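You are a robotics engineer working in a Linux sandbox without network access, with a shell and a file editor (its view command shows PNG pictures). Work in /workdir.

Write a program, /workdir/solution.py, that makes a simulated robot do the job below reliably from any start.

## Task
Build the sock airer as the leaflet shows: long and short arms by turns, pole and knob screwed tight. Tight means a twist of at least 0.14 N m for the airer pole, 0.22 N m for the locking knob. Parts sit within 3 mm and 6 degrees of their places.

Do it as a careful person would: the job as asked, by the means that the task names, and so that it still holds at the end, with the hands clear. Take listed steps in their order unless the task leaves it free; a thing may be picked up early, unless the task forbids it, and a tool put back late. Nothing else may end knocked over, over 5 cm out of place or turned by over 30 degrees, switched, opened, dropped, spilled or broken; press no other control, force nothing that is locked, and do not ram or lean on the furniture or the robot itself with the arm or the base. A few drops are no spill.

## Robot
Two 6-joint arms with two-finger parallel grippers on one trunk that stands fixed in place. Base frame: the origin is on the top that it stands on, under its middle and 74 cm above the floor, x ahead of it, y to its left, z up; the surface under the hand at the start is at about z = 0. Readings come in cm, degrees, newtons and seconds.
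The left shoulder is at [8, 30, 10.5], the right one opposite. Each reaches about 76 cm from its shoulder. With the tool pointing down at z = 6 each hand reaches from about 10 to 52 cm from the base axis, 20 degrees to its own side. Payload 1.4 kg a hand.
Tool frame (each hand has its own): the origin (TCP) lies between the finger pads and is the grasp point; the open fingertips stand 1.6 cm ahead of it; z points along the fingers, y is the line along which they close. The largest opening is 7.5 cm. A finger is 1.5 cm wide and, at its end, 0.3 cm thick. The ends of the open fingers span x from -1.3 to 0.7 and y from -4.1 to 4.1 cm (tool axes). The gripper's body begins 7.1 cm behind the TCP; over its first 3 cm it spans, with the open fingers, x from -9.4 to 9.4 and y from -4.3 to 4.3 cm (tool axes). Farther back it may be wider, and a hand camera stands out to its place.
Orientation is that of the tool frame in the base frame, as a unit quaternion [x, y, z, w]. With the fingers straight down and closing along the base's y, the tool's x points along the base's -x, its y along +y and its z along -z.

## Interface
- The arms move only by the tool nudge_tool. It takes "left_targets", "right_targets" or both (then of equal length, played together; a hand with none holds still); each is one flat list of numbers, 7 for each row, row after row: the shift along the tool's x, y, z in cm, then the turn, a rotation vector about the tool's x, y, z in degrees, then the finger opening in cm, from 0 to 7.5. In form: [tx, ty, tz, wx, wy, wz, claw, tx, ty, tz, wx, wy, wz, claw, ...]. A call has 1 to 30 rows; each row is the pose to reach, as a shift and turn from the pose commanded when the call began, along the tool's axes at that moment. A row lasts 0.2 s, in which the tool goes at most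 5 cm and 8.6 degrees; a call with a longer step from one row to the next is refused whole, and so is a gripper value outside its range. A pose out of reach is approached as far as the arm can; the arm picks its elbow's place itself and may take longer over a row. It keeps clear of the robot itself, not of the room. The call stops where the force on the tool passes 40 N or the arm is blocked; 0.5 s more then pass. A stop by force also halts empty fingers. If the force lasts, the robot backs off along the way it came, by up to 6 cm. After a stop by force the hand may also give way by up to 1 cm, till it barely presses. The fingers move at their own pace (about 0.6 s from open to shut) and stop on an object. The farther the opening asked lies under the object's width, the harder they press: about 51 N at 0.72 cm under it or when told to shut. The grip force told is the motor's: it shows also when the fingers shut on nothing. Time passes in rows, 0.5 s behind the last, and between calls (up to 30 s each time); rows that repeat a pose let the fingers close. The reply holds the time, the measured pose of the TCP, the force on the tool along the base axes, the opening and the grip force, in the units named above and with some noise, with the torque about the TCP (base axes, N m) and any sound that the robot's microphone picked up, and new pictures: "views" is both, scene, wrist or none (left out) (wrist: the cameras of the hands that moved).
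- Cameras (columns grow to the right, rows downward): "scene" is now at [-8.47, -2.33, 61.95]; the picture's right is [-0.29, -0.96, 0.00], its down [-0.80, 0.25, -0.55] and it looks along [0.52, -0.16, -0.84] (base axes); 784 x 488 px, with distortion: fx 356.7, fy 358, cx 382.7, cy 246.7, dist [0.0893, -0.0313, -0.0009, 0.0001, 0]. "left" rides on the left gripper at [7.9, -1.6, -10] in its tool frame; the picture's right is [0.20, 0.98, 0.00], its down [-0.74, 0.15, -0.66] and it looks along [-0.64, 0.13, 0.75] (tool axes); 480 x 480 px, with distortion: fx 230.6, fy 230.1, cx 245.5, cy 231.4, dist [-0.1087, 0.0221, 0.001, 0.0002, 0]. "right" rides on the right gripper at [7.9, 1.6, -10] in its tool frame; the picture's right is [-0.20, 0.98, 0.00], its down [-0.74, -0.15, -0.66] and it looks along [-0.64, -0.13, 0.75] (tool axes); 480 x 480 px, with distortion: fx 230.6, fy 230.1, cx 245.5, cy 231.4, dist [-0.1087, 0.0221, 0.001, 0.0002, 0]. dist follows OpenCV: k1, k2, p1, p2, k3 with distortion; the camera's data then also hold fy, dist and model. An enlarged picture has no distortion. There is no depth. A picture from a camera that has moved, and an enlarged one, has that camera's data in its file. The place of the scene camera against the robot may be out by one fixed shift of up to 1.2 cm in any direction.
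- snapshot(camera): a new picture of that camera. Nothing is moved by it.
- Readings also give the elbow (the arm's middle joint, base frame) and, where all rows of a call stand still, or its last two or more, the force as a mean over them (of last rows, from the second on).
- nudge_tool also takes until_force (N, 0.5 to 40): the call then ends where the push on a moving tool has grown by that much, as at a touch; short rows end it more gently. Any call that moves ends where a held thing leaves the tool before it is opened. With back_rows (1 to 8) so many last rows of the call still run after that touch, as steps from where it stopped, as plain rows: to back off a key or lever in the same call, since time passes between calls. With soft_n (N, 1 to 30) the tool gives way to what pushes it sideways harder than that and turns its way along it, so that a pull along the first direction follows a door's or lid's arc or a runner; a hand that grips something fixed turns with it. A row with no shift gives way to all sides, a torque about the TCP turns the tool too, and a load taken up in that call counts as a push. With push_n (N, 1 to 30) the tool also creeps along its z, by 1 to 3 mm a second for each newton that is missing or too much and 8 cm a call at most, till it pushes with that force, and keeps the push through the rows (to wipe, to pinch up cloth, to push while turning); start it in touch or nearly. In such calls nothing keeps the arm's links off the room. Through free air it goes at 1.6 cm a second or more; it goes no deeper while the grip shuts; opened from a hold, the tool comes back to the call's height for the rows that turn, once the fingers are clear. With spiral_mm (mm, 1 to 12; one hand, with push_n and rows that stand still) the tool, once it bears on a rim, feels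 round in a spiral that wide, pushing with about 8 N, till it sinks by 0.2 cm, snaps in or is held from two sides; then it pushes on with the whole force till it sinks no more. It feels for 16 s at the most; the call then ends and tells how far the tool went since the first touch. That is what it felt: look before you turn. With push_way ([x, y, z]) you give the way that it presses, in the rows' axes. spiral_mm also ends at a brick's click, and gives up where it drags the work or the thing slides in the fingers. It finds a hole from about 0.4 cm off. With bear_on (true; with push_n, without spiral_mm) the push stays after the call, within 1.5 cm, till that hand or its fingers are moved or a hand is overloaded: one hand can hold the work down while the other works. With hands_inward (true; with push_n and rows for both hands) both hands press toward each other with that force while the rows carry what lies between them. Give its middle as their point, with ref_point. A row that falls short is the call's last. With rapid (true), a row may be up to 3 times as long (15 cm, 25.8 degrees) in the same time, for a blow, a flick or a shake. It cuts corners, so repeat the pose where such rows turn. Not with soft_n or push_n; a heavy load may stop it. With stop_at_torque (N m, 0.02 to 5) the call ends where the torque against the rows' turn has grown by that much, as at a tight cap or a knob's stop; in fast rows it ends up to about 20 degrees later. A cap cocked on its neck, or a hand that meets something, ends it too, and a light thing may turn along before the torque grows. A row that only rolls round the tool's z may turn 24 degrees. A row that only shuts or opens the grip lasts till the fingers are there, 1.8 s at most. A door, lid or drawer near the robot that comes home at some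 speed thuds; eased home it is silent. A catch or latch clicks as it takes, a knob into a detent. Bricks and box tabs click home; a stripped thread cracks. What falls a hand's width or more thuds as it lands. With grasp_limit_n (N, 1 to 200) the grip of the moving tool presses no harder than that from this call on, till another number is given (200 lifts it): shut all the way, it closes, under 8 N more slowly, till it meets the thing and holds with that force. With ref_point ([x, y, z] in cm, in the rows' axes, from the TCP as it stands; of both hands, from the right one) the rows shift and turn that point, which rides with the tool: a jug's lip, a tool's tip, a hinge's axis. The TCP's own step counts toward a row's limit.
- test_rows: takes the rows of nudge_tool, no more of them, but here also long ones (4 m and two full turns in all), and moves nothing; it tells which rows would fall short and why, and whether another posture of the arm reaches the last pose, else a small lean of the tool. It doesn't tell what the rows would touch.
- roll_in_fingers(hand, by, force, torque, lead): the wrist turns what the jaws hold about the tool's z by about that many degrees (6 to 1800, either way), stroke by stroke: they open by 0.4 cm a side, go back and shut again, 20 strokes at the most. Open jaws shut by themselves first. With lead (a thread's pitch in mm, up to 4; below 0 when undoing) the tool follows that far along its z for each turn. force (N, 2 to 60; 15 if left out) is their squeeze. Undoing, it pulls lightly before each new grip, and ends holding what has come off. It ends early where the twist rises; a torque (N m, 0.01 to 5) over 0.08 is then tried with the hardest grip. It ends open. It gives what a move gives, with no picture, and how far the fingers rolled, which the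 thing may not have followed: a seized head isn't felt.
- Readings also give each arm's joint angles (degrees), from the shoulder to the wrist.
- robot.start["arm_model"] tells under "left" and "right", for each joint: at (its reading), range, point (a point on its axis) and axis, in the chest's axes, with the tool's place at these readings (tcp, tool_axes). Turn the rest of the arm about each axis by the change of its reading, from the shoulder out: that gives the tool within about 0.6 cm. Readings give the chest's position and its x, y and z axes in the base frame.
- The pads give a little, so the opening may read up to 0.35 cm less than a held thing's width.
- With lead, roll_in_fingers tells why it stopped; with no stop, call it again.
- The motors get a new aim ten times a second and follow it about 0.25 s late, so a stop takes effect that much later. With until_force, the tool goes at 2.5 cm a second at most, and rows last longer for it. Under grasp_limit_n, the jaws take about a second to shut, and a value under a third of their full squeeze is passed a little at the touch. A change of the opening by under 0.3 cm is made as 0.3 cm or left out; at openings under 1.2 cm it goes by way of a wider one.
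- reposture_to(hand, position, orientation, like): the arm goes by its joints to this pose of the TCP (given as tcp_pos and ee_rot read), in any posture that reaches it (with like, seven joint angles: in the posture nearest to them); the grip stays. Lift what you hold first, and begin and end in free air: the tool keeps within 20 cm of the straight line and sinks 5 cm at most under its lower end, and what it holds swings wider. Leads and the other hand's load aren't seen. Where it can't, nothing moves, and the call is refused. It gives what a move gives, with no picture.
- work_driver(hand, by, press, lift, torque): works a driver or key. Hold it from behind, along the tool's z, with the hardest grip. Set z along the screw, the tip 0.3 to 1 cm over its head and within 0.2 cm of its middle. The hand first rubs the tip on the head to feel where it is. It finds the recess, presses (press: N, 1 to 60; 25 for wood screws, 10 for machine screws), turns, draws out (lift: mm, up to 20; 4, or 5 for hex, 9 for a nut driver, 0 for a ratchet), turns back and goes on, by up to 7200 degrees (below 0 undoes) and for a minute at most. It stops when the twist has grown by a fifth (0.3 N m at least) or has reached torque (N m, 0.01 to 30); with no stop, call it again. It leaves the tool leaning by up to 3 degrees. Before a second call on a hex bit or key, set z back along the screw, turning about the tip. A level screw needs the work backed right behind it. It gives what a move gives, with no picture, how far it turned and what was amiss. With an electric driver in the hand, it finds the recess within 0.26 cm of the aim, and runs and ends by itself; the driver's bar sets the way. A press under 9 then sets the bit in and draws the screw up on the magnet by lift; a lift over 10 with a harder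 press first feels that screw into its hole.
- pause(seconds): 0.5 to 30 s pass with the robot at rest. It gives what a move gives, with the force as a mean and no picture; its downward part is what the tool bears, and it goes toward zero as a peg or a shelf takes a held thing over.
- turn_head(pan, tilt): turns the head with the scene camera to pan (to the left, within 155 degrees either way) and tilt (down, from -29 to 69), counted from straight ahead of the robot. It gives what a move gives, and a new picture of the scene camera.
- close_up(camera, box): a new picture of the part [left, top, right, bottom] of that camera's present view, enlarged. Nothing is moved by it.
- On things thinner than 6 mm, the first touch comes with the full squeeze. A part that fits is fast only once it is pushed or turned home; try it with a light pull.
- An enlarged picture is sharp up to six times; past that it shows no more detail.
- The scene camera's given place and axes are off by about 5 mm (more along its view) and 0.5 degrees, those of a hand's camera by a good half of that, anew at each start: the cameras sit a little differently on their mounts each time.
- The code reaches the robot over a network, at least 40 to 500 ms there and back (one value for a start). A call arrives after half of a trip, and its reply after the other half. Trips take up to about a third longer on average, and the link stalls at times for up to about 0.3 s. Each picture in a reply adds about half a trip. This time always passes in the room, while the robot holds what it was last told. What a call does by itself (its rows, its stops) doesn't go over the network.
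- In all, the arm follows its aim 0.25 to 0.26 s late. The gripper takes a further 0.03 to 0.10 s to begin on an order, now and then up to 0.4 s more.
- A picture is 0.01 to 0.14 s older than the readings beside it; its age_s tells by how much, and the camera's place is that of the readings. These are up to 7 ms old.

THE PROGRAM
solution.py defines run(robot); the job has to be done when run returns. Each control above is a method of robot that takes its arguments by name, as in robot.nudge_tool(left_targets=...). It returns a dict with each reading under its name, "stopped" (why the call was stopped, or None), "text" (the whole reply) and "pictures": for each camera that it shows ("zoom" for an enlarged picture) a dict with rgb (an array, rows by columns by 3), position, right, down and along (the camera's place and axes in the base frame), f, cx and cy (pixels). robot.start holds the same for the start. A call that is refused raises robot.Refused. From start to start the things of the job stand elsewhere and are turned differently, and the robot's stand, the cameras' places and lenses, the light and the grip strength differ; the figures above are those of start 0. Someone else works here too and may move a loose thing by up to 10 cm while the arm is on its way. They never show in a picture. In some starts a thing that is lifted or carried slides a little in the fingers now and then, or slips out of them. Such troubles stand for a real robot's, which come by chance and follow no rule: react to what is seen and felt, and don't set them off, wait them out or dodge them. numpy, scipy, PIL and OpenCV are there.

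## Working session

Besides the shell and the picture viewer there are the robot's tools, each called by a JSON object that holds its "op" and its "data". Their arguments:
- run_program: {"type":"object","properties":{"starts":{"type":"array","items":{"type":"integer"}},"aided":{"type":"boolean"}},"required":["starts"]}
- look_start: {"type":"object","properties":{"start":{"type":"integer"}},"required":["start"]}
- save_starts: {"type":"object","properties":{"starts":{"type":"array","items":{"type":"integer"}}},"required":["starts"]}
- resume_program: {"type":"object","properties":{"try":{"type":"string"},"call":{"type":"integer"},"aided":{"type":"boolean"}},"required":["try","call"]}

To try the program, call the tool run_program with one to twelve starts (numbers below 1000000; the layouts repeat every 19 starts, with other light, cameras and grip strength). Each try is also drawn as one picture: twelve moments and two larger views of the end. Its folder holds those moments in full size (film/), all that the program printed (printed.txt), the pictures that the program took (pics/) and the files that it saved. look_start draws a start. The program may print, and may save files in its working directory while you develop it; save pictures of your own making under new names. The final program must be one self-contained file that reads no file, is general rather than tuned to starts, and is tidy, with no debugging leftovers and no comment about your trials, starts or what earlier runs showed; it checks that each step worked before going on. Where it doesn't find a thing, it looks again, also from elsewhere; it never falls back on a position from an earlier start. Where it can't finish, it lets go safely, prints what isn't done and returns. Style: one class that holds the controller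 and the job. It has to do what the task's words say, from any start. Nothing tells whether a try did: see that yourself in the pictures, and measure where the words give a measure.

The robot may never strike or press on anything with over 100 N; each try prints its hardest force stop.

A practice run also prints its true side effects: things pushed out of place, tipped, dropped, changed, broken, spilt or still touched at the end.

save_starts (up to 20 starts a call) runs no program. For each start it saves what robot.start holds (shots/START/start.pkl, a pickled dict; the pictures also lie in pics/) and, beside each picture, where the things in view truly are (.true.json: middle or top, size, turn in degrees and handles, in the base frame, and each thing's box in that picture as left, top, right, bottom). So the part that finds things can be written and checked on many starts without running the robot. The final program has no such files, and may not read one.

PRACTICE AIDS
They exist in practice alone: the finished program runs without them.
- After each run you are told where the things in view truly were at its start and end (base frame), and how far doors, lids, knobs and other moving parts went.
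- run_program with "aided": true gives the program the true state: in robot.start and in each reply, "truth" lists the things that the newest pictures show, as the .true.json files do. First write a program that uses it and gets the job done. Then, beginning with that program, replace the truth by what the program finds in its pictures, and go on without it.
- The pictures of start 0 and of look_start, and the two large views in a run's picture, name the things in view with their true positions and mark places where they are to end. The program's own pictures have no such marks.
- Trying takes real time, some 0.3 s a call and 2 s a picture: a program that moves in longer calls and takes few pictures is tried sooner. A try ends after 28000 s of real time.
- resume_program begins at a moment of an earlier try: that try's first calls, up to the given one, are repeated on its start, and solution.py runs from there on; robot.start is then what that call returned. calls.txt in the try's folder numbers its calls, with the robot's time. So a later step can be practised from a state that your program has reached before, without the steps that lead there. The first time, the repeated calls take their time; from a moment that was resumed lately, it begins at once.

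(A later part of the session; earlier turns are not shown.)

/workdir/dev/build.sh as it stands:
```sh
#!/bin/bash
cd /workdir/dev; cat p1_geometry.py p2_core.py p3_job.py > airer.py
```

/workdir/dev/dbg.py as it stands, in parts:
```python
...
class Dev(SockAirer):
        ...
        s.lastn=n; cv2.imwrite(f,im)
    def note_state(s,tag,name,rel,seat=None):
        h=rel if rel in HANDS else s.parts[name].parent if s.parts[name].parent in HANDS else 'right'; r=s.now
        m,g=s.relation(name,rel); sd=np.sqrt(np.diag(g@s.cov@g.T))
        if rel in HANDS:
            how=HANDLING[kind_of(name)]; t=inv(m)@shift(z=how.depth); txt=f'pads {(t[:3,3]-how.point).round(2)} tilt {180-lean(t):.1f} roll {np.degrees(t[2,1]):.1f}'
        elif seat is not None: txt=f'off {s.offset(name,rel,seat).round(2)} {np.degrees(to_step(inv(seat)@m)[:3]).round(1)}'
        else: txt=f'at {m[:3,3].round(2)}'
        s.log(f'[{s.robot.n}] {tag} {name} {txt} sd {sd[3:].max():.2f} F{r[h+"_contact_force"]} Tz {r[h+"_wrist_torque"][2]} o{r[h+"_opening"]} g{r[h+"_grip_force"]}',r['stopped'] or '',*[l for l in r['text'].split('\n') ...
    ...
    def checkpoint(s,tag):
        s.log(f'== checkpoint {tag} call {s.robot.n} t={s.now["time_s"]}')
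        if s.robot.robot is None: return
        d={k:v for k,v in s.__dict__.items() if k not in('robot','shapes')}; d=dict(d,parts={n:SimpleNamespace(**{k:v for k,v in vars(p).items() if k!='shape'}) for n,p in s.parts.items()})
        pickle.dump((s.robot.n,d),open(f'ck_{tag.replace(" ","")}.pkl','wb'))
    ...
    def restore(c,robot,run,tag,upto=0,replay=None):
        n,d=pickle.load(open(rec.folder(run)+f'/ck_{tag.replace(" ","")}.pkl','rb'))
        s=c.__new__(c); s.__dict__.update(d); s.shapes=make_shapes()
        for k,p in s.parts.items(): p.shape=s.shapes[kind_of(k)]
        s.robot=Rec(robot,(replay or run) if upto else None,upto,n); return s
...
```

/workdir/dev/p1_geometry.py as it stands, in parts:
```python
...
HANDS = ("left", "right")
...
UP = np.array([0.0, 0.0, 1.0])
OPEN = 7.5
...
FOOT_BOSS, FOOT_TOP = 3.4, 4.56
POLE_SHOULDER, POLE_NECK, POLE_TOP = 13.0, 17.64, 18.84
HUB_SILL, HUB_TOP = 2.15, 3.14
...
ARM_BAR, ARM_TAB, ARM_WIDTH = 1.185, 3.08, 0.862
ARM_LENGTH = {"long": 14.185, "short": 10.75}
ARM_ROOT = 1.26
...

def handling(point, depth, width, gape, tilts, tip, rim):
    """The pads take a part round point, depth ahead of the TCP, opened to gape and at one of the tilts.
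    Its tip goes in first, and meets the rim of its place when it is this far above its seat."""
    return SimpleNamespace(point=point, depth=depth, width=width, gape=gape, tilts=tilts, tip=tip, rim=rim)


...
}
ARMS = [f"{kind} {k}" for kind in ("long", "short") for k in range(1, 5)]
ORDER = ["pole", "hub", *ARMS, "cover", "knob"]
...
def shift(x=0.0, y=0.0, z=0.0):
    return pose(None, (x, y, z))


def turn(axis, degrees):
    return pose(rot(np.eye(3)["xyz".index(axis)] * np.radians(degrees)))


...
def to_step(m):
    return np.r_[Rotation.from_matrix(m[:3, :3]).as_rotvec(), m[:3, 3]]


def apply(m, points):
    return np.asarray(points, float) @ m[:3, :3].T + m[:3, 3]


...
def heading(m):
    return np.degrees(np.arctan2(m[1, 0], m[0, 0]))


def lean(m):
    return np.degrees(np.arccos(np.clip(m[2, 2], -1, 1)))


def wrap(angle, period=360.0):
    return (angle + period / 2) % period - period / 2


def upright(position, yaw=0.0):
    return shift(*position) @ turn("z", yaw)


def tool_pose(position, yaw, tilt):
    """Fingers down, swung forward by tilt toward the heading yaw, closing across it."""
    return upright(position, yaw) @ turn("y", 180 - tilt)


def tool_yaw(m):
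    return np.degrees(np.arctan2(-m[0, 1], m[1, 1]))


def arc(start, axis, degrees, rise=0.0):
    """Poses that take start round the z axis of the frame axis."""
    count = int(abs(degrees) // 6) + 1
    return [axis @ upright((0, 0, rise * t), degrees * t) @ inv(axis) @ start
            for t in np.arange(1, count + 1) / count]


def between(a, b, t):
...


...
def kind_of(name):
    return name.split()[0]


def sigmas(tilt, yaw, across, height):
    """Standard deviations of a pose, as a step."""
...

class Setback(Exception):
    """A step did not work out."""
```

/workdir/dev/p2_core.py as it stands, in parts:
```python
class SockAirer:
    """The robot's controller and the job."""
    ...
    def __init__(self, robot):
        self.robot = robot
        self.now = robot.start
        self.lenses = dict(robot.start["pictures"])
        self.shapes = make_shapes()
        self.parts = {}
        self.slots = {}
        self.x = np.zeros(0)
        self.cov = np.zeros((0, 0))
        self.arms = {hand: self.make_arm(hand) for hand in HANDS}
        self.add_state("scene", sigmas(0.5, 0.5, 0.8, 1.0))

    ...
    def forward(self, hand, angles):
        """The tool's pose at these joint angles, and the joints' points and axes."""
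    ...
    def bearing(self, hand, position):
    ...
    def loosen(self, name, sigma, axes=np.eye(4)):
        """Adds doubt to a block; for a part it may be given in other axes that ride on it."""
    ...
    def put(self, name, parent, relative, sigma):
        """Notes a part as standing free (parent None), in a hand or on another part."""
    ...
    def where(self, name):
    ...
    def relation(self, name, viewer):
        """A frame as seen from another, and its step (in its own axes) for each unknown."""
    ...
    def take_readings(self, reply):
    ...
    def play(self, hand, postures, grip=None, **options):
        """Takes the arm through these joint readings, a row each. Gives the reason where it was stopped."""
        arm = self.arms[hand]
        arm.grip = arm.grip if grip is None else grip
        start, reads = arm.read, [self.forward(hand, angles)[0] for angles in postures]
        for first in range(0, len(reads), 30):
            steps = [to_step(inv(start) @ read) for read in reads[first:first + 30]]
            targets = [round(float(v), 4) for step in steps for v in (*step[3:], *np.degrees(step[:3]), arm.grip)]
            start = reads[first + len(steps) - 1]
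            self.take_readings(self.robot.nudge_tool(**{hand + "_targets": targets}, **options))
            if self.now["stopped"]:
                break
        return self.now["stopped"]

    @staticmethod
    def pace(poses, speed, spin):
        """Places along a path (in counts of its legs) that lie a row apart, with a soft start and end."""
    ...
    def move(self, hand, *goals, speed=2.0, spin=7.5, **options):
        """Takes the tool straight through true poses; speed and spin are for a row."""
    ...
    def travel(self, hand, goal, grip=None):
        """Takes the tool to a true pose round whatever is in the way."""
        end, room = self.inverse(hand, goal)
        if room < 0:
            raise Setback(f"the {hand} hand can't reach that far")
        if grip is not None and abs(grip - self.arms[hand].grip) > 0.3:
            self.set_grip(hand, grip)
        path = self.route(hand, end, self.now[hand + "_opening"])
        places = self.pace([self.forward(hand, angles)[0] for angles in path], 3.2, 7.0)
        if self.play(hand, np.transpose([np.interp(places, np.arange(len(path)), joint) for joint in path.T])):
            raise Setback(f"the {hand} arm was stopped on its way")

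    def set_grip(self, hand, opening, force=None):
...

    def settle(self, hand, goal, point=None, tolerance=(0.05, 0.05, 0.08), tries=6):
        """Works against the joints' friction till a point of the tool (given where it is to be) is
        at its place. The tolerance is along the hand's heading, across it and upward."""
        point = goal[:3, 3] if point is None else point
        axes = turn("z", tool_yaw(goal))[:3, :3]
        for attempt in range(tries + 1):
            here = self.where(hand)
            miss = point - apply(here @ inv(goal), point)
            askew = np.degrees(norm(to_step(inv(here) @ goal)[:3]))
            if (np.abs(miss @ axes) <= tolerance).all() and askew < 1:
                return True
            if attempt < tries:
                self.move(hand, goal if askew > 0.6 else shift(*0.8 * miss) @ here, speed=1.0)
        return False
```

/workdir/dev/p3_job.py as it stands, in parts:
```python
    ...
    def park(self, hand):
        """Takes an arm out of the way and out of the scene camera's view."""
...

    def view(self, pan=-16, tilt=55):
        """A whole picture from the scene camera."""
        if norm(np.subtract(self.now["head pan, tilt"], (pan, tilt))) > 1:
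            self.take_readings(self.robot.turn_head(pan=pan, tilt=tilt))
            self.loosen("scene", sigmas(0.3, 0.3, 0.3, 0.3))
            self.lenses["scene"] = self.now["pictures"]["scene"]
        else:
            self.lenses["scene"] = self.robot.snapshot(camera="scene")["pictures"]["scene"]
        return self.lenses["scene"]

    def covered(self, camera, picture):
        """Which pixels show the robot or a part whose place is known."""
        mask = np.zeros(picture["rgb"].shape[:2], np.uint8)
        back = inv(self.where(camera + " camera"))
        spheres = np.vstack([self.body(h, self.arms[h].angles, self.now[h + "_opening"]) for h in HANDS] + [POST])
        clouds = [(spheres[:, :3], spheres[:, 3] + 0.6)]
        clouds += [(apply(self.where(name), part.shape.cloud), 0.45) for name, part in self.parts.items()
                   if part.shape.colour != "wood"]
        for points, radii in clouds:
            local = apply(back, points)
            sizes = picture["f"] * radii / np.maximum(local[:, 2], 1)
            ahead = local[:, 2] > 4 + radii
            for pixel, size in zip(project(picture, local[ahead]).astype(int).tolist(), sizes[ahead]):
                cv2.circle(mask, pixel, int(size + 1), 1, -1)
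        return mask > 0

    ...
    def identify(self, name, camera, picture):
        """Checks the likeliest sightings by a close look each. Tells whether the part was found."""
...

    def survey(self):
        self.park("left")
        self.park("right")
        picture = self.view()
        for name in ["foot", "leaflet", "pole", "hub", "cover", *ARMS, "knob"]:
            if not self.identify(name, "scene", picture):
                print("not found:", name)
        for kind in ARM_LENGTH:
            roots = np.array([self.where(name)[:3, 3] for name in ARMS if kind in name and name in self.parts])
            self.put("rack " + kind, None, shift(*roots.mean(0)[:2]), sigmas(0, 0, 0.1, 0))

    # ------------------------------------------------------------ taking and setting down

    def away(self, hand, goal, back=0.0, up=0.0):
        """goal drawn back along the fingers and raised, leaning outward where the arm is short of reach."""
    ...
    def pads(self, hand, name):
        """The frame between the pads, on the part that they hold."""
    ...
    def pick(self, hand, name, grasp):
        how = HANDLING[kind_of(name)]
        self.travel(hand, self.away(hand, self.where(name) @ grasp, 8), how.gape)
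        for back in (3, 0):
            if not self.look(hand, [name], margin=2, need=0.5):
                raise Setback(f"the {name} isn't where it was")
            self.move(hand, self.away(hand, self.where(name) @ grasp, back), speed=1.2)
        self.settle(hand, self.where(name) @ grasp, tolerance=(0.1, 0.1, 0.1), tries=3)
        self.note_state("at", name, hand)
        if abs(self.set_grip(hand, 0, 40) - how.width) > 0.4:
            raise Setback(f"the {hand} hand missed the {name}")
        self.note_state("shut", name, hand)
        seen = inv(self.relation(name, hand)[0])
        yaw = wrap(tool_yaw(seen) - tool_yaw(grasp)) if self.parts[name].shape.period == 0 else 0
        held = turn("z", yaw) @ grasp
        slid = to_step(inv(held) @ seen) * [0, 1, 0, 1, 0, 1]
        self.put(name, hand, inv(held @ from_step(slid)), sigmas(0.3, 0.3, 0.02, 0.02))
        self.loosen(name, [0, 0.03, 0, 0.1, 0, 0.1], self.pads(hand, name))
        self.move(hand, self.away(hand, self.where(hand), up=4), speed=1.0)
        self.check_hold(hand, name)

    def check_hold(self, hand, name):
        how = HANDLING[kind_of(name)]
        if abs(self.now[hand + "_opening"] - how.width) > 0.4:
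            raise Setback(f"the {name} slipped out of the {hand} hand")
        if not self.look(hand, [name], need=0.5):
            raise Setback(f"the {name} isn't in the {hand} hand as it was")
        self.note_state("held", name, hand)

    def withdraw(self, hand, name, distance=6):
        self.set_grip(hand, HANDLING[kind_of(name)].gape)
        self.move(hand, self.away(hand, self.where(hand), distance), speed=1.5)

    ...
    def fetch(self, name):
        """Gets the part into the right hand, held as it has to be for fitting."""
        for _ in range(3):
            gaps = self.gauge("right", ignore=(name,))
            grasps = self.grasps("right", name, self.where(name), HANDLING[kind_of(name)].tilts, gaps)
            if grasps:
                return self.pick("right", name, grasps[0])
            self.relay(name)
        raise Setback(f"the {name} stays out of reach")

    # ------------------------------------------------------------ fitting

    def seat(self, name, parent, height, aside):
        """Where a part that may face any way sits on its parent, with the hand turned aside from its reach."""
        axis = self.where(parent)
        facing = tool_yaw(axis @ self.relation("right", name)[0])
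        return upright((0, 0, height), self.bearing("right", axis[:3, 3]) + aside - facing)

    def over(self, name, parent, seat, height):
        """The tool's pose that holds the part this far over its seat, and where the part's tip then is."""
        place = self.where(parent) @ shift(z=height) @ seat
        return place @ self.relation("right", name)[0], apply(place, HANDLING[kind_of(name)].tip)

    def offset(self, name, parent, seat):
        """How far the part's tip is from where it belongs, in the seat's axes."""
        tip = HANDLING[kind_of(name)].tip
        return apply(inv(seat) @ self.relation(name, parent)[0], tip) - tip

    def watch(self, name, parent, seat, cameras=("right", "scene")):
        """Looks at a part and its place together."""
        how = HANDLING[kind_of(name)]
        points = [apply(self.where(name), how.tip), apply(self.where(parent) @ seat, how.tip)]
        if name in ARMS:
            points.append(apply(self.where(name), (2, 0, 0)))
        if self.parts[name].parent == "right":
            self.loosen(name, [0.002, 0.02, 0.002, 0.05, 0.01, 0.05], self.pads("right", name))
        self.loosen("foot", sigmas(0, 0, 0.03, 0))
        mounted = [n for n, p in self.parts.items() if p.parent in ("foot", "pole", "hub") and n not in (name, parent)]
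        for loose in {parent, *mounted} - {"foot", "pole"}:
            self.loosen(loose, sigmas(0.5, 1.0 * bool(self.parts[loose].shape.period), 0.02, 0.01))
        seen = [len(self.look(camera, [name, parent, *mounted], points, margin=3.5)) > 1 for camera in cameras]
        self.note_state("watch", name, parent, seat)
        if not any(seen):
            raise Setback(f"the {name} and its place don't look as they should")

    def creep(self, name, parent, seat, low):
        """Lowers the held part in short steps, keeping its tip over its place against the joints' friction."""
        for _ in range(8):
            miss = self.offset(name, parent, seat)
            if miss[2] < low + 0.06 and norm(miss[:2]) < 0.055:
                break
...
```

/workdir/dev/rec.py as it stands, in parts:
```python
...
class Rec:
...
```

```bash
cd /workdir
python3 - <<'E'
p='dev/p1_geometry.py'; s=open(p).read()
a=s.index('def handling('); b=s.index('ARMS = [')
s=s[:a]+'''def handling(point, depth, width, gape, tilts, base, seat, rim, clear, aside, tip=(0, 0, 0)):
    """The pads take a part round point, depth ahead of the TCP, opened to gape and at one of the tilts.
    It sits on its base at the height seat. Its tip meets the rim of its place this far over the seat,
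    and is brought there at the height clear, the hand turned by aside from its line of reach."""
    return SimpleNamespace(**locals())


ARM = handling((4.4, 0, -0.6), 0.6, 0.88, 2.6, (30, 35), "hub", HUB_SILL + ARM_BAR, 2.885, 4.5, 32,
               tip=(0.39, 0, -ARM_TAB))
HANDLING = {
    "pole": handling((0, 0, 12.0), 0.0, 2.5, 6.5, (35,), "foot", FOOT_BOSS, 1.16, 3.5, 50),
    "hub": handling((0, 0, 1.7), 0.7, 5.75, OPEN, (35, 30, 40), "pole", POLE_SHOULDER, 4.64, 7.0, -13),
    "long": ARM,
    "short": ARM,
    "cover": handling((0, 0, 1.0), 1.3, 3.0, 5.5, (35, 30, 40), "pole", 16.45, 1.19, 3.6, -13),
    "knob": handling((0, 0, 2.25), 0.9, 3.35, 6.0, (40, 36), "pole", 17.68, 1.16, 2.4, 40),
}
# Pitch in cm, and the twist in N m that counts as tight.
THREADS = {"pole": (0.125, 0.14), "knob": (0.1, 0.22)}
'''+s[b:]
open(p,'w').write(s)

p='dev/p2_core.py'; s=open(p).read()
s=s.replace('''        """Takes the arm through these joint readings, a row each. Gives the reason where it was stopped."""''','''        """Takes the arm through these joint readings, a row each. Tells whether a rise of the torque ended it."""''')
s=s.replace('''            if self.now["stopped"]:
                break
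        return self.now["stopped"]
''','''            if self.now["stopped"]:
                if "torque" in self.now["stopped"] and "stop_at_torque" in options:
                    return True
                raise Setback(f"the {hand} arm was {self.now['stopped']}")
        return False
''')
s=s.replace('''        if self.play(hand, np.transpose([np.interp(places, np.arange(len(path)), joint) for joint in path.T])):
            raise Setback(f"the {hand} arm was stopped on its way")
''','''        self.play(hand, np.transpose([np.interp(places, np.arange(len(path)), joint) for joint in path.T]))
''')
a=s.index('    def settle(')
s=s[:a]
s=s.replace('''        self.parts = {}
''','''        self.parts = {}
        self.seats = {}
''')
open(p,'w').write(s)

p='dev/p3_job.py'; s=open(p).read()
a=s.index('    def survey('); b=s.index('    # ------------------------------------------------------------ taking and')
s=s[:a]+'''    def outlooks(self):
        """Pictures of the bench, from ever more places."""
        for head in ((-16, 55), (-45, 55), (20, 60)):
            yield "scene", self.view(*head)

    def find(self, *names):
        """Looks for these things afresh, with the arms out of the way."""
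        for name in names:
            self.parts.pop(name, None)
        for hand in HANDS:
            self.park(hand)
        for camera, picture in self.outlooks():
            names = [name for name in names if not self.identify(name, camera, picture)]
            if not names:
                break
        self.face()
        return names

    def survey(self):
        missing = self.find("foot", "leaflet", "pole", "hub", "cover", *ARMS, "knob")
        if missing:
            print("Not found at first:", ", ".join(missing))
        for kind in ARM_LENGTH:
            roots = np.array([self.where(name)[:3, 3] for name in ARMS if kind in name and name in self.parts])
            self.put("rack " + kind, None, shift(*roots.mean(0)[:2]), sigmas(0, 0, 0.1, 0))

'''+s[b:]
a=s.index('    def view('); b=s.index('    def covered(')
s=s[:a]+'''    def face(self, pan=-16, tilt=55):
        """Turns the head. Tells whether it had to move."""
        if norm(np.subtract(self.now["head pan, tilt"], (pan, tilt))) < 1:
            return False
        self.take_readings(self.robot.turn_head(pan=pan, tilt=tilt))
        self.loosen("scene", sigmas(0.3, 0.3, 0.3, 0.3))
        self.lenses["scene"] = self.now["pictures"]["scene"]
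        return True

    def view(self, *head):
        """A whole picture from the scene camera."""
        if not self.face(*head):
            self.lenses["scene"] = self.robot.snapshot(camera="scene")["pictures"]["scene"]
        return self.lenses["scene"]

'''+s[b:]
s=s.replace('''        self.settle(hand, self.where(name) @ grasp, tolerance=(0.1, 0.1, 0.1), tries=3)
''','''        if norm((self.where(name) @ grasp - self.where(hand))[:3, 3]) > 0.2:
            self.move(hand, self.where(name) @ grasp)
''')
a=s.index('    def check_hold('); b=s.index('    def withdraw(')
s=s[:a]+'''    def check_hold(self, hand, name):
        """Makes sure that the part is in the hand, and sees how it lies there."""
        if self.now[hand + "_opening"] < HANDLING[kind_of(name)].width - 0.4:
            raise Setback(f"the {name} slipped out of the {hand} hand")
        for slide in (0.1, 0.6):
            self.loosen(name, np.array([0.02, 0.35, 0.02, 1, 0.1, 1]) * slide, self.pads(hand, name))
            if self.look(hand, [name], margin=1 + 2 * slide, need=0.65):
                return self.note_state("held", name, hand)
        raise Setback(f"the {name} isn't in the {hand} hand as it was")

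'''+s[b:]
s=s.replace('''        """Gets the part into the right hand, held as it has to be for fitting."""
        for _ in range(3):
''','''        """Gets the part into the right hand, held as it has to be for fitting."""
        if self.parts[name].parent == "right":
            return
        for _ in range(3):
''')
a=s.index('    # ------------------------------------------------------------ fitting')
s=s[:a]+'''    # ------------------------------------------------------------ fitting

    def reach_line(self):
        """The heading in which the right arm reaches to the airer."""
        return self.bearing("right", self.where("foot")[:3, 3])

    def over(self, name, height):
        """The tool's pose that holds the part this far over its seat."""
        base = self.where(HANDLING[kind_of(name)].base)
        return base @ shift(z=height) @ self.seats[name] @ self.relation("right", name)[0]

    def offset(self, name):
        """How far the part's tip is from where it belongs, in the seat's axes."""
        how = HANDLING[kind_of(name)]
        return apply(inv(self.seats[name]) @ self.relation(name, how.base)[0], how.tip) - how.tip

    def mounted(self):
        return [name for name, part in self.parts.items() if part.parent not in (None, *HANDS)]

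    def watch(self, name, cameras=("right", "scene")):
        """Looks at a part and its place together."""
        how = HANDLING[kind_of(name)]
        points = [apply(self.where(name), how.tip), apply(self.where(how.base) @ self.seats[name], how.tip)]
        if name in ARMS:
            points.append(apply(self.where(name), (2, 0, 0)))
        if self.parts[name].parent == "right":
            self.loosen(name, [0.002, 0.02, 0.002, 0.05, 0.01, 0.05], self.pads("right", name))
        self.loosen("foot", sigmas(0, 0, 0.03, 0))
        for loose in set(self.mounted()) - set(THREADS):
            self.loosen(loose, sigmas(0.5, 1.0 * bool(self.parts[loose].shape.period), 0.02, 0.01))
        names = list(dict.fromkeys([name, how.base, *self.mounted()]))
        seen = [len(self.look(camera, names, points, margin=3.5)) > 1 for camera in cameras]
        self.note_state("watch", name, how.base)
        if not any(seen):
            raise Setback(f"the {name} and its place don't look as they should")

    def creep(self, name, low):
        """Lowers the held part in short steps, keeping its tip over its place against the joints' friction."""
        for _ in range(8):
            miss = self.offset(name)
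            if miss[2] < low + 0.06 and norm(miss[:2]) < 0.055:
                break
            here, goal = self.where("right"), self.over(name, max(miss[2] - 0.2, low))
            self.move("right", between(shift(z=goal[2, 3] - here[2, 3]) @ here, goal, 0.6))

    def start_in(self, name):
        """Brings the held part over its place and lowers it till it is in by half a centimetre."""
        how = HANDLING[kind_of(name)]
        self.travel("right", self.over(name, how.clear))
        self.check_hold("right", name)
        self.watch(name, ["right"])
        for _ in range(5):
            self.move("right", self.over(name, how.rim + 0.6), speed=1.0)
            self.watch(name)
            self.creep(name, how.rim + 0.1)
            self.note_state("crept", name, how.base)
            self.move("right", shift(z=how.rim - 0.55 - self.offset(name)[2]) @ self.where("right"), speed=0.3)
            self.watch(name)
            if self.offset(name)[2] < how.rim - 0.2:
                return
        raise Setback(f"the {name} doesn't go in")

    def push_home(self, name):
        base = HANDLING[kind_of(name)].base
        for _ in range(4):
            self.move("right", self.over(name, -0.12), speed=0.6)
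            self.watch(name)
            if self.offset(name)[2] < 0.1:
                return self.put(name, base, self.relation(name, base)[0], sigmas(0.5, 1, 0.02, 0.05))
        raise Setback(f"the {name} doesn't go home")

    def twist(self):
        """The torque against the right hand's clockwise turn round the airer's axis, in N m."""
        lever = (self.where("right") - self.where("pole"))[:3, 3] / 100
        return self.now["right_wrist_torque"][2] + np.cross(lever, self.now["right_contact_force"])[2]

    def screw_grip(self, name, turned):
        """The tool's pose on a part on its thread, turned from the line of reach."""
        how = HANDLING[name]
        return (tool_pose(apply(self.where(name), how.point), self.reach_line() + turned, how.tilts[0])
                @ shift(z=-how.depth))

    def stroke(self, name, degrees, **options):
        """Turns the gripped part clockwise, following its thread."""
        lead, start = THREADS[name][0] / 360, self.where("right")
        stopped = self.move("right", *arc(start, self.where("pole"), -degrees, -lead * degrees), spin=8.0, **options)
        turned = wrap(tool_yaw(start) - tool_yaw(self.where("right")))
        self.parts[name].pose = self.parts[name].pose @ upright((0, 0, -lead * turned), -turned)
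        return stopped

    def regrip(self, name, force):
        grip, here = self.screw_grip(name, HANDLING[name].aside), self.where("right")
        self.move("right", *arc(here, self.where("pole"), wrap(tool_yaw(grip) - tool_yaw(here)))[:-1], grip, spin=8.0)
        if abs(self.set_grip("right", 0, force) - HANDLING[name].width) > 0.4:
            raise Setback(f"the right hand missed the {name}")

    def tighten(self, name, friction):
        """Turns on in short steps till the twist is well over what counts as tight. Tells whether it got there.
        No stop is used for this, as the arm springs back from one and would undo the turn."""
        tight, twists = THREADS[name][1], [0.0]
        for _ in range(28):
            self.stroke(name, 2.5)
            twists.append(self.twist() - friction)
            if np.mean(twists[-3:]) > 1.9 * tight or np.sum(np.array(twists) > 1.4 * tight) > 8:
                break
        print(f"The {name} took a twist of {np.mean(twists[-3:]):.2f} N m.")
        self.note_state(f"twists {np.round(twists, 2)} friction {friction:.2f}", name, HANDLING[name].base)
        return np.mean(twists[-3:]) > 1.3 * tight

    def screw(self, name):
        """Turns the part down its thread, stroke by stroke, and tightens it on its seat."""
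        how, stop, frictions = HANDLING[name], 0.22, []
        if self.parts[name].parent == "right":
            self.put(name, how.base, self.seats[name] @ shift(z=self.offset(name)[2]), sigmas(0.1, 0, 0.01, 0.05))
        else:
            self.travel("right", self.away("right", self.screw_grip(name, 0), 5), how.gape)
            self.watch(name)
            self.move("right", self.screw_grip(name, 0), speed=1.0)
            self.regrip(name, 35)
        for count in range(70):
            stopped = self.stroke(name, 2 * how.aside, stop_at_torque=stop)
            self.note_state(f"stroke {self.twist():.2f}", name, how.base)
            if not stopped:
                frictions.append(self.twist())
            self.set_grip("right", how.width + 1.2)
            if stopped or count % 10 == 0:
                self.loosen(name, sigmas(0, 13 * (name == "knob"), 0, 0.1))
                self.watch(name, ["right"])
            self.regrip(name, 35)
            if stopped and self.offset(name)[2] < 0.25:
                if self.tighten(name, np.median(frictions or [0.1])):
                    return
                self.set_grip("right", how.width + 1.2)
                self.regrip(name, 35)
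            stop = min(stop + 0.03 * stopped, 0.4)
        raise Setback(f"the {name} doesn't come tight")

    def pocket(self, name):
        """The seat of the next free pocket for this arm, and how far it lies to the left of where it is wanted."""
        taken = {round(heading(self.seats[n]) / 45) % 8: kind_of(n) for n in self.mounted() if n in ARMS}
        wanted = self.reach_line() + ARM.aside - heading(self.where("hub"))
        ahead = {k: (45 * k - wanted + 35) % 360 - 35 for k in range(8) if k not in taken
                 and all((k - j) % 2 == (kind != kind_of(name)) for j, kind in taken.items())}
        k = min(ahead, key=ahead.get)
        return turn("z", 45 * k) @ shift(ARM_ROOT, 0, ARM.seat), ahead[k]

    def swing(self, name, degrees):
        """Turns the hub clockwise by an arm that lies loosely between the fingers."""
        self.set_grip("right", 1.5)
        self.move("right", *arc(self.where("right"), self.where("hub"), -degrees - 6))
        self.parts["hub"].pose = self.parts["hub"].pose @ turn("z", -degrees)
        self.loosen("hub", sigmas(0, 3, 0, 0))

    def confirm(self, name):
        """Sees that the part has stayed on its seat with the hand off it."""
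        self.loosen(name, sigmas(0.5, 0, 0.02, 0.1))
        self.watch(name)
        if norm(self.offset(name)) > 0.25 or lean(self.where(name)) > 4.5:
            raise Setback(f"the {name} doesn't sit right")

    def mount(self, name):
        how = HANDLING[kind_of(name)]
        if name not in self.mounted():
            self.fetch(name)
            facing = tool_yaw(self.where(how.base) @ self.relation("right", name)[0])
            self.seats[name] = (self.pocket(name)[0] if name in ARMS
                                else upright((0, 0, how.seat), self.reach_line() + how.aside - facing))
            self.start_in(name)
            if name not in THREADS:
                self.push_home(name)
            if name in ARMS[:-1]:
                self.swing(name, min(self.pocket(ARMS[ARMS.index(name) + 1])[1], 95))
        if name in THREADS:
            self.screw(name)
        self.withdraw("right", name, 5)
        self.confirm(name)

    def recover(self, name):
        """Gets back to a known state after a setback."""
        hand = self.parts[name].parent if name in self.parts else None
        if hand in HANDS:
            raise Setback("lost it")
        if hand is None:
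            for hand in HANDS:
                if self.where(hand)[2, 3] < 9:
                    self.withdraw(hand, name)
            if self.find(name):
                raise Setback(f"the {name} is nowhere to be seen")

    def build(self, names=ORDER):
        for name in names:
            for attempt in range(4):
                try:
                    self.mount(name)
                    break
                except Setback as setback:
                    print(f"Setback: {setback}.")
                    self.recover(name)
            else:
                raise Setback(f"the {name} could not be fitted")
        self.park("right")

    def note_state(self, *what):
        pass
'''
open(p,'w').write(s)

p='dev/dbg.py'; s=open(p).read()
s=s.replace("def note_state(s,tag,name,rel,seat=None):","def note_state(s,tag,name,rel):\n        seat=s.seats.get(name) if rel else None")
s=s.replace("s.offset(name,rel,seat)","s.offset(name)")
s+='''    def recover(s,name):
        s.log('== RECOVER',name,sys.exc_info()[1]); s.checkpoint(f'rec{s.robot.n}'); return super().recover(name)
def whole(s,names=None):
    import time; t=time.time(); c=time.process_time()
    try:
        if names is None: s.survey()
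        s.build(names or ORDER); print('DONE')
    except Setback as e:
        print('GAVE UP',e); s.log('GAVE UP',e); s.robot.snapshot(camera='scene'); s.robot.snapshot(camera='right')
    s.checkpoint('end'); print(f'real {time.time()-t:.0f} cpu {time.process_time()-c:.0f}')
'''
open(p,'w').write(s)
E
dev/build.sh
cat > solution.py <<'E'
import sys; sys.path.insert(0,'/workdir/dev')
from dbg import *
def run(robot):
    whole(Dev(Rec(robot)))
E
cat > /tmp/fake.py <<'E'
"""kinematic dry run: no pictures, looks always succeed"""
import sys,time; sys.path.insert(0,'/workdir/dev')
from dbg import *
class Fake(Dev):
    def look(s,camera,names,*a,**k): return dict.fromkeys(names,1.0)
    def log(s,*a): pass
    def note_state(s,*a): pass
    def play(s,hand,postures,grip=None,**o):
        arm=s.arms[hand]; prev=s.forward(hand,arm.angles)[0]
        for a in postures:
            m=s.forward(hand,a)[0]; st=to_step(inv(prev)@m); prev=m
            if norm(st[3:])>5 or np.degrees(norm(st[:3]))>8.6: print('ROW TOO LONG',norm(st[3:]),np.degrees(norm(st[:3])))
            s.minroom=min(getattr(s,'minroom',99),(a-arm.limits[:,0]).min(),(arm.limits[:,1]-a).min())
        arm.angles=np.array(postures[-1]); arm.read=prev; s.rows=getattr(s,'rows',0)+len(postures)
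        return 'stop_at_torque' in o and s.offset(s.cur)[2]<0.03
    def twist(s): return 0.1 if s.offset(s.cur)[2]>0.02 else 0.7
    def set_grip(s,hand,opening,force=None):
        s.arms[hand].grip=opening; s.now[hand+'_opening']=opening or HANDLING[kind_of(s.cur)].width; return s.now[hand+'_opening']
    def mount(s,name):
        s.cur=name; t=time.time(); s.minroom=99; s.rows=0; SockAirer.mount(s,name); print(f'{name}: {time.time()-t:.1f}s rows {s.rows} room {s.minroom:.0f}',end=' | ')
    def recover(s,name): raise
if __name__=='__main__':
    s=Fake.restore(None,13,'pole'); s.seats={}; s.build()
E
python3 /tmp/fake.py
```

```text
The pole took a twist of 0.30 N m.
pole: 0.7s rows 575 room 15 | hub: 0.9s rows 73 room 15 | long 1: 0.3s rows 81 room 8 | long 2: 0.3s rows 78 room 8 | long 3: 0.3s rows 75 room 8 | long 4: 0.2s rows 74 room 9 | short 1: 0.4s rows 83 room 8 | short 2: 0.3s rows 82 room 8 | short 3: 0.3s rows 86 room 8 | short 4: 0.3s rows 67 room 7 | cover: 1.6s rows 125 room 15 | The knob took a twist of 0.60 N m.
knob: 1.1s rows 736 room 11 | 
```

{"op": "run_program", "data": {"starts": [0,5,8,13]}}

```text
start 0: the program ran to its end; ended at 682 s after 454 calls; force stops 0; side effects: none; picture: runs/020_start0/film.png
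truly, at the start (base frame, cm): airer hub middle [59.9, 8.7, 1.6], turned 8.0 degrees; long airer arm middle [29.4, 17.6, 3.0], turned 0.0 degrees; long airer arm middle [29.4, 13.2, 3.0], turned 0.0 degrees; long airer arm middle [29.4, 8.8, 3.0], turned 0.0 degrees; long airer arm middle [29.4, 4.4, 3.0], turned 0.0 degrees; short airer arm middle [27.6, -40.4, 3.0], turned 0.0 degrees; short airer arm middle [27.6, -44.8, 3.0], turned 0.0 degrees; short airer arm middle [27.6, -49.2, 3.0], turned 0.0 degrees; short airer arm middle [27.6, -53.6, 3.0], turned 0.0 degrees; hub cover middle [42.6, -1.2, 0.7], turned -16.0 degrees; airer pole middle [47.5, -55.5, 10.4], turned -90.0 degrees; locking knob middle [38.8, -34.1, 1.6], turned -72.0 degrees; airer foot middle [33.0, -18.0, 2.3], turned -90.0 degrees
truly, at the end (base frame, cm): airer hub middle [33.0, -18.0, 18.0], turned 56.0 degrees; long airer arm middle [24.8, -19.6, 18.4], turned -169.0 degrees; long airer arm middle [34.6, -26.3, 18.4], turned -79.0 degrees; long airer arm middle [41.3, -16.5, 18.4], turned 11.0 degrees; long airer arm middle [31.4, -9.8, 18.4], turned 101.0 degrees; short airer arm middle [29.3, -23.5, 18.5], turned -124.0 degrees; short airer arm middle [27.5, -14.3, 18.5], turned 146.0 degrees; short airer arm middle [36.8, -12.5, 18.5], turned 56.0 degrees; hub cover middle [33.0, -18.0, 20.5], turned 7.0 degrees; airer pole middle [33.0, -18.0, 12.8], turned 10.0 degrees; locking knob middle [48.1, -16.2, 1.6], turned -50.0 degrees; airer foot middle [33.0, -18.0, 2.3], turned -90.0 degrees
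The pole took a twist of 0.27 N m.
Setback: the hub isn't where it was.
Setback: the right arm was stopped in row 29 (right hand): the held thing left the tool; the commanded pose is now the measured one.
GAVE UP lost it
real 907 cpu 70

start 5: the program ran to its end; ended at 600 s after 436 calls; force stops 0; side effects: none; picture: runs/020_start5/film.png
truly, at the start (base frame, cm): airer hub middle [33.7, -6.6, 1.6], turned -26.0 degrees; long airer arm middle [24.4, 12.6, 3.0], turned 0.0 degrees; long airer arm middle [24.4, 8.2, 3.0], turned 0.0 degrees; long airer arm middle [24.4, 3.8, 3.0], turned 0.0 degrees; long airer arm middle [24.4, -0.6, 3.0], turned 0.0 degrees; short airer arm middle [22.6, -45.4, 3.0], turned 0.0 degrees; short airer arm middle [22.6, -49.8, 3.0], turned 0.0 degrees; short airer arm middle [22.6, -54.2, 3.0], turned 0.0 degrees; short airer arm middle [22.6, -58.6, 3.0], turned 0.0 degrees; hub cover middle [8.7, -10.7, 0.7], turned -91.0 degrees; airer pole middle [42.5, -60.5, 10.4], turned -90.0 degrees; locking knob middle [33.1, -43.2, 1.6], turned 92.0 degrees; leaflet middle [53.4, -18.0, 13.3], turned -92.0 degrees; airer foot middle [28.0, -23.0, 2.3], turned -90.0 degrees
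truly, at the end (base frame, cm): airer hub middle [28.0, -23.0, 18.0], turned 94.0 degrees; long airer arm middle [27.4, -14.7, 18.4], turned 94.0 degrees; long airer arm middle [28.6, -31.4, 18.4], turned -86.0 degrees; long airer arm middle [19.6, -23.6, 18.4], turned -176.0 degrees; long airer arm middle [36.4, -22.5, 18.4], turned 4.0 degrees; short airer arm middle [22.9, -18.7, 18.5], turned 139.0 degrees; short airer arm middle [33.0, -27.4, 18.5], turned -41.0 degrees; short airer arm middle [23.7, -28.1, 18.5], turned -131.0 degrees; short airer arm middle [32.4, -18.0, 18.5], turned 49.0 degrees; hub cover middle [8.7, -10.7, 0.7], turned -91.0 degrees; airer pole middle [28.0, -23.0, 12.8], turned 13.0 degrees; locking knob middle [33.1, -43.2, 1.6], turned 92.0 degrees
The pole took a twist of 0.27 N m.
Setback: the cover isn't where it was.
Setback: the cover isn't where it was.
Setback: the cover isn't where it was.
Setback: the cover isn't where it was.
GAVE UP the cover could not be fitted
real 785 cpu 63

start 8: the program ran to its end; ended at 912 s after 604 calls; force stops 0; side effects: none; picture: runs/020_start8/film.png
truly, at the start (base frame, cm): airer hub middle [47.9, -21.8, 1.6], turned -177.0 degrees; long airer arm middle [29.4, 7.6, 3.0], turned 0.0 degrees; long airer arm middle [29.4, 3.2, 3.0], turned 0.0 degrees; long airer arm middle [29.4, -1.2, 3.0], turned 0.0 degrees; long airer arm middle [29.4, -5.6, 3.0], turned 0.0 degrees; short airer arm middle [27.6, -50.4, 3.0], turned 0.0 degrees; short airer arm middle [27.6, -54.8, 3.0], turned 0.0 degrees; short airer arm middle [27.6, -59.2, 3.0], turned 0.0 degrees; short airer arm middle [27.6, -63.6, 3.0], turned 0.0 degrees; hub cover middle [50.0, 2.4, 0.7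], turned 124.0 degrees; airer pole middle [47.5, -65.5, 10.4], turned -90.0 degrees; locking knob middle [50.8, -60.4, 2.6], turned -82.0 degrees; airer foot middle [33.0, -28.0, 2.3], turned -90.0 degrees
truly, at the end (base frame, cm): airer hub middle [33.0, -28.0, 18.0], turned -9.0 degrees; long airer arm middle [24.7, -26.4, 18.6], turned 169.0 degrees; long airer arm middle [41.2, -29.5, 18.6], turned -11.0 degrees; long airer arm middle [34.5, -19.7, 18.6], turned 79.0 degrees; long airer arm middle [31.4, -36.2, 18.6], turned -101.0 degrees; short airer arm middle [29.2, -22.5, 18.6], turned 124.0 degrees; short airer arm middle [36.7, -33.5, 18.6], turned -56.0 degrees; short airer arm middle [27.5, -31.7, 18.6], turned -146.0 degrees; short airer arm middle [38.4, -24.2, 18.6], turned 34.0 degrees; hub cover middle [33.0, -28.0, 20.4], turned 105.0 degrees; airer pole middle [33.0, -28.0, 12.8], turned 8.0 degrees; locking knob middle [33.0, -28.0, 22.6], turned -101.0 degrees
The pole took a twist of 0.35 N m.
Setback: the hub isn't where it was.
Setback: neither hand can take the long 2.
The knob took a twist of 0.41 N m.
DONE
real 1376 cpu 80

start 13: the program ran to its end; ended at 259 s after 151 calls; force stops 0; side effects: none; picture: runs/020_start13/film.png
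truly, at the start (base frame, cm): airer hub middle [23.0, 27.2, 1.6], turned 173.0 degrees; long airer arm middle [29.4, 17.6, 3.0], turned 0.0 degrees; long airer arm middle [29.4, 13.2, 3.0], turned 0.0 degrees; long airer arm middle [29.4, 8.8, 3.0], turned 0.0 degrees; long airer arm middle [29.4, 4.4, 3.0], turned 0.0 degrees; short airer arm middle [27.6, -40.4, 3.0], turned 0.0 degrees; short airer arm middle [27.6, -44.8, 3.0], turned 0.0 degrees; short airer arm middle [27.6, -49.2, 3.0], turned 0.0 degrees; short airer arm middle [27.6, -53.6, 3.0], turned 0.0 degrees; hub cover middle [41.8, -3.2, 0.7], turned -14.0 degrees; airer pole middle [47.5, -55.5, 10.4], turned -90.0 degrees; locking knob middle [34.0, -43.5, 1.5], turned 55.0 degrees; airer foot middle [33.0, -18.0, 2.3], turned -90.0 degrees
truly, at the end (base frame, cm): airer hub middle [33.7, -4.4, 1.6], turned 129.0 degrees; long airer arm middle [29.4, 17.6, 3.0], turned 0.0 degrees; long airer arm middle [29.4, 13.2, 3.0], turned 0.0 degrees; long airer arm middle [29.4, 8.8, 3.0], turned 0.0 degrees; long airer arm middle [29.4, 4.4, 3.0], turned 0.0 degrees; short airer arm middle [27.6, -40.4, 3.0], turned 0.0 degrees; short airer arm middle [27.6, -44.8, 3.0], turned 0.0 degrees; hub cover middle [41.8, -3.2, 0.7], turned -14.0 degrees; airer pole middle [33.0, -18.0, 12.8], turned 13.0 degrees; locking knob middle [34.0, -43.5, 1.5], turned 55.0 degrees; airer foot middle [33.0, -18.0, 2.3], turned -90.0 degrees; leaflet middle [64.3, -10.7, 13.3], turned -89.0 degrees
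Not found at first: knob
The pole took a twist of 0.34 N m.
Setback: the hub isn't where it was.
Setback: the right arm was stopped in row 6 (right hand): the held thing left the tool; the commanded pose is now the measured one.
GAVE UP lost it
real 299 cpu 18
```

```bash
cd /workdir; for d in runs/020_*; do echo $d; grep -E "RECOVER|GAVE|twists|checkpoint end" $d/dev.txt | cut -c1-220; done
```

```text
runs/020_start0
[104] twists [0.   0.16 0.19 0.48] friction 0.07 pole off [-0.02  0.01  0.07] [ 0.  -0.1 -4.9] sd 0.02 F[4.8, -1.5, 3.0] Tz 0.55 o2.41 g33.8 
== RECOVER hub the hub isn't where it was
== RECOVER knob the right arm was stopped in row 29 (right hand): the held thing left the tool; the commanded pose is now the measured one
GAVE UP lost it
== checkpoint end call 454 t=681.2
runs/020_start13
[110] twists [0.   0.16 0.17 0.4  0.45] friction 0.09 pole off [-0.01  0.01  0.06] [-0.1 -0.1 -5.8] sd 0.02 F[3.7, -1.5, 3.0] Tz 0.54 o2.42 g31.9 
== RECOVER hub the hub isn't where it was
== RECOVER hub the right arm was stopped in row 6 (right hand): the held thing left the tool; the commanded pose is now the measured one
GAVE UP lost it
== checkpoint end call 151 t=258.7
runs/020_start5
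[109] twists [0.   0.42 0.4 ] friction 0.08 pole off [-0.01  0.01  0.06] [ -0.   -0.1 -22.6] sd 0.02 F[3.3, -2.2, 3.4] Tz 0.49 o2.39 g32.7 
== RECOVER cover the cover isn't where it was
== RECOVER cover the cover isn't where it was
== RECOVER cover the cover isn't where it was
== RECOVER cover the cover isn't where it was
GAVE UP the cover could not be fitted
== checkpoint end call 436 t=599.2
runs/020_start8
[107] twists [0.   0.22 0.25 0.32 0.46] friction 0.08 pole off [-0.01  0.01  0.07] [-0.  -0.1 -5.3] sd 0.02 F[3.3, -3.5, 1.9] Tz 0.55 o2.41 g33.1 
== RECOVER hub the hub isn't where it was
== RECOVER long 2 neither hand can take the long 2
[599] twists [0.   0.26 0.24 0.12 0.16 0.31 0.17 0.18 0.25 0.22 0.39 0.3  0.29 0.41 0.35 0.4  0.38 0.41 0.43 0.39] friction 0.12 knob off [-0.01 -0.01  0.08] [  -0.     0.1 -102.7] sd 0.02 F[-1.1, -3.6, -0.2] Tz 0.49 o3.
== checkpoint end call 604 t=911.6
```

```bash
cd /workdir; f(){ sed -E 's/ (long|short)[0-9]:[0-9.]+//g' | cut -c1-150; }; tail -12 runs/020_start0/dev.txt | f; echo; sed -n '/checkpoint hub/,$p' runs/020_start13/dev.txt | f; grep -n "knob" runs/020_start13/dev.txt | head -12; echo; sed -n '/checkpoint cover/,$p' runs/020_start5/dev.txt | head -12 | f; ls runs/020_start5/ov | tail -3; python3 mont.py pics/m.png 2 1 runs/020_start0/img/0453_scene.png runs/020_start13/img/0150_scene.png runs/020_start5/img/0435_scene.png runs/020_start13/img/0003_scene.png
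```

```text
[442] watch cover off [0.02 0.01 0.06] [-0.1  0.1  0.2] sd 0.01 F[-0.3, 0.1, -3.0] Tz 0.05 o5.44 g0.0 
== checkpoint knob call 442 t=655.8
[445] fit right x5.2 knob:1.00 sur 1.7
[447] fit right x4.2 knob:0.93 sur 0.9
[448] at knob pads [-0.03 -0.09 -0.09] tilt 0.2 roll 0.1 sd 0.06 F[-2.8, 0.1, 0.3] Tz 0.01 o5.94 g0.1 
[449] shut knob pads [ 0.07 -0.1  -0.11] tilt 0.3 roll 0.3 sd 0.06 F[1.7, -0.9, 3.1] Tz 0.0 o3.28 g40.6 
[451] fit right x4.6 knob:0.91 sur 1.8
[451] held knob pads [ 0.02  0.03 -0.06] tilt 0.3 roll 0.2 sd 0.04 F[4.0, -0.7, -1.5] Tz -0.03 o3.28 g40.8 
== RECOVER knob the right arm was stopped in row 29 (right hand): the held thing left the tool; the commanded pose is now the measured one
== checkpoint rec452 call 452 t=681.2
GAVE UP lost it
== checkpoint end call 454 t=681.2

== checkpoint hub call 114 t=194.0
[117] fit right x3.8 hub:0.88 sur 3.6
[119] fit right x3.0 hub:0.01 sur 0.2
== RECOVER hub the hub isn't where it was
== checkpoint rec119 call 119 t=202.0
[125] fit scene x6.2 hub:0.92 sur 1.0
== checkpoint hub call 125 t=216.1
[127] fit left x3.7 hub:0.89 sur 1.1
[129] fit left x3.1 hub:0.91 sur 1.0
[130] at hub pads [-0.04  0.06  0.05] tilt 19.9 roll 0.1 sd 0.20 F[1.0, 0.6, 2.5] Tz 0.01 o7.5 g0.1 
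[131] shut hub pads [-0.05  0.03 -0.1 ] tilt 19.9 roll 0.1 sd 0.20 F[-4.0, 0.8, 1.8] Tz -0.04 o5.68 g32.2 
[133] fit left x3.1 hub:0.75 sur 1.9
[133] held hub pads [-0.06 -0.01 -0.09] tilt 20.3 roll 0.0 sd 0.12 F[0.3, -0.2, -3.2] Tz -0.03 o5.68 g32.7 
[135] fit left x3.2 hub:0.37 sur 5.2
[136] fit left x2.5 hub:0.85 sur 1.2
[136] held hub pads [ 0.04 -0.    0.52] tilt 19.8 roll 0.5 sd 0.12 F[-4.2, 5.4, -2.2] Tz 0.04 o5.68 g32.2 
[137] down hub at [33.79 -3.74  0.03] sd 0.64 F[0.2, -0.7, 5.0] Tz -0.03 o5.68 g32.5 
[140] fit left x3.6 hub:0.90 sur 1.2
[144] fit right x3.6 hub:0.89 sur 1.6
[146] fit right x3.0 hub:0.80 sur 1.4
[147] at hub pads [-0.03  0.06  0.05] tilt 35.4 roll 0.1 sd 0.11 F[-0.1, -0.6, 2.3] Tz 0.05 o7.49 g0.1 
[148] shut hub pads [0.16 0.1  0.03] tilt 35.4 roll -0.1 sd 0.11 F[-2.4, -0.8, -0.3] Tz -0.01 o5.68 g32.4 
== RECOVER hub the right arm was stopped in row 6 (right hand): the held thing left the tool; the commanded pose is now the measured one
== checkpoint rec149 call 149 t=258.7
GAVE UP lost it
== checkpoint end call 151 t=258.7
26:[17] fit scene x6.1 knob:0.31 sur 3.3
27:[19] fit scene x6.0 knob:0.21 sur 3.1
28:[21] fit scene x6.3 knob:0.26 sur 2.4

== checkpoint cover call 398 t=508.7
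[401] fit right x4.0 cover:0.08 sur 2.3
== RECOVER cover the cover isn't where it was
== checkpoint rec401 call 401 t=515.7
[407] fit scene x6.0 cover:0.79 sur 0.3
== checkpoint cover call 407 t=528.2
[410] fit right x4.0 cover:0.10 sur 2.9
== RECOVER cover the cover isn't where it was
== checkpoint rec410 call 410 t=539.1
[416] fit scene x6.0 cover:0.79 sur 0.2
== checkpoint cover call 416 t=551.8
[419] fit right x4.1 cover:0.09 sur 2.5
0425.jpg
0428.jpg
0434.jpg
```

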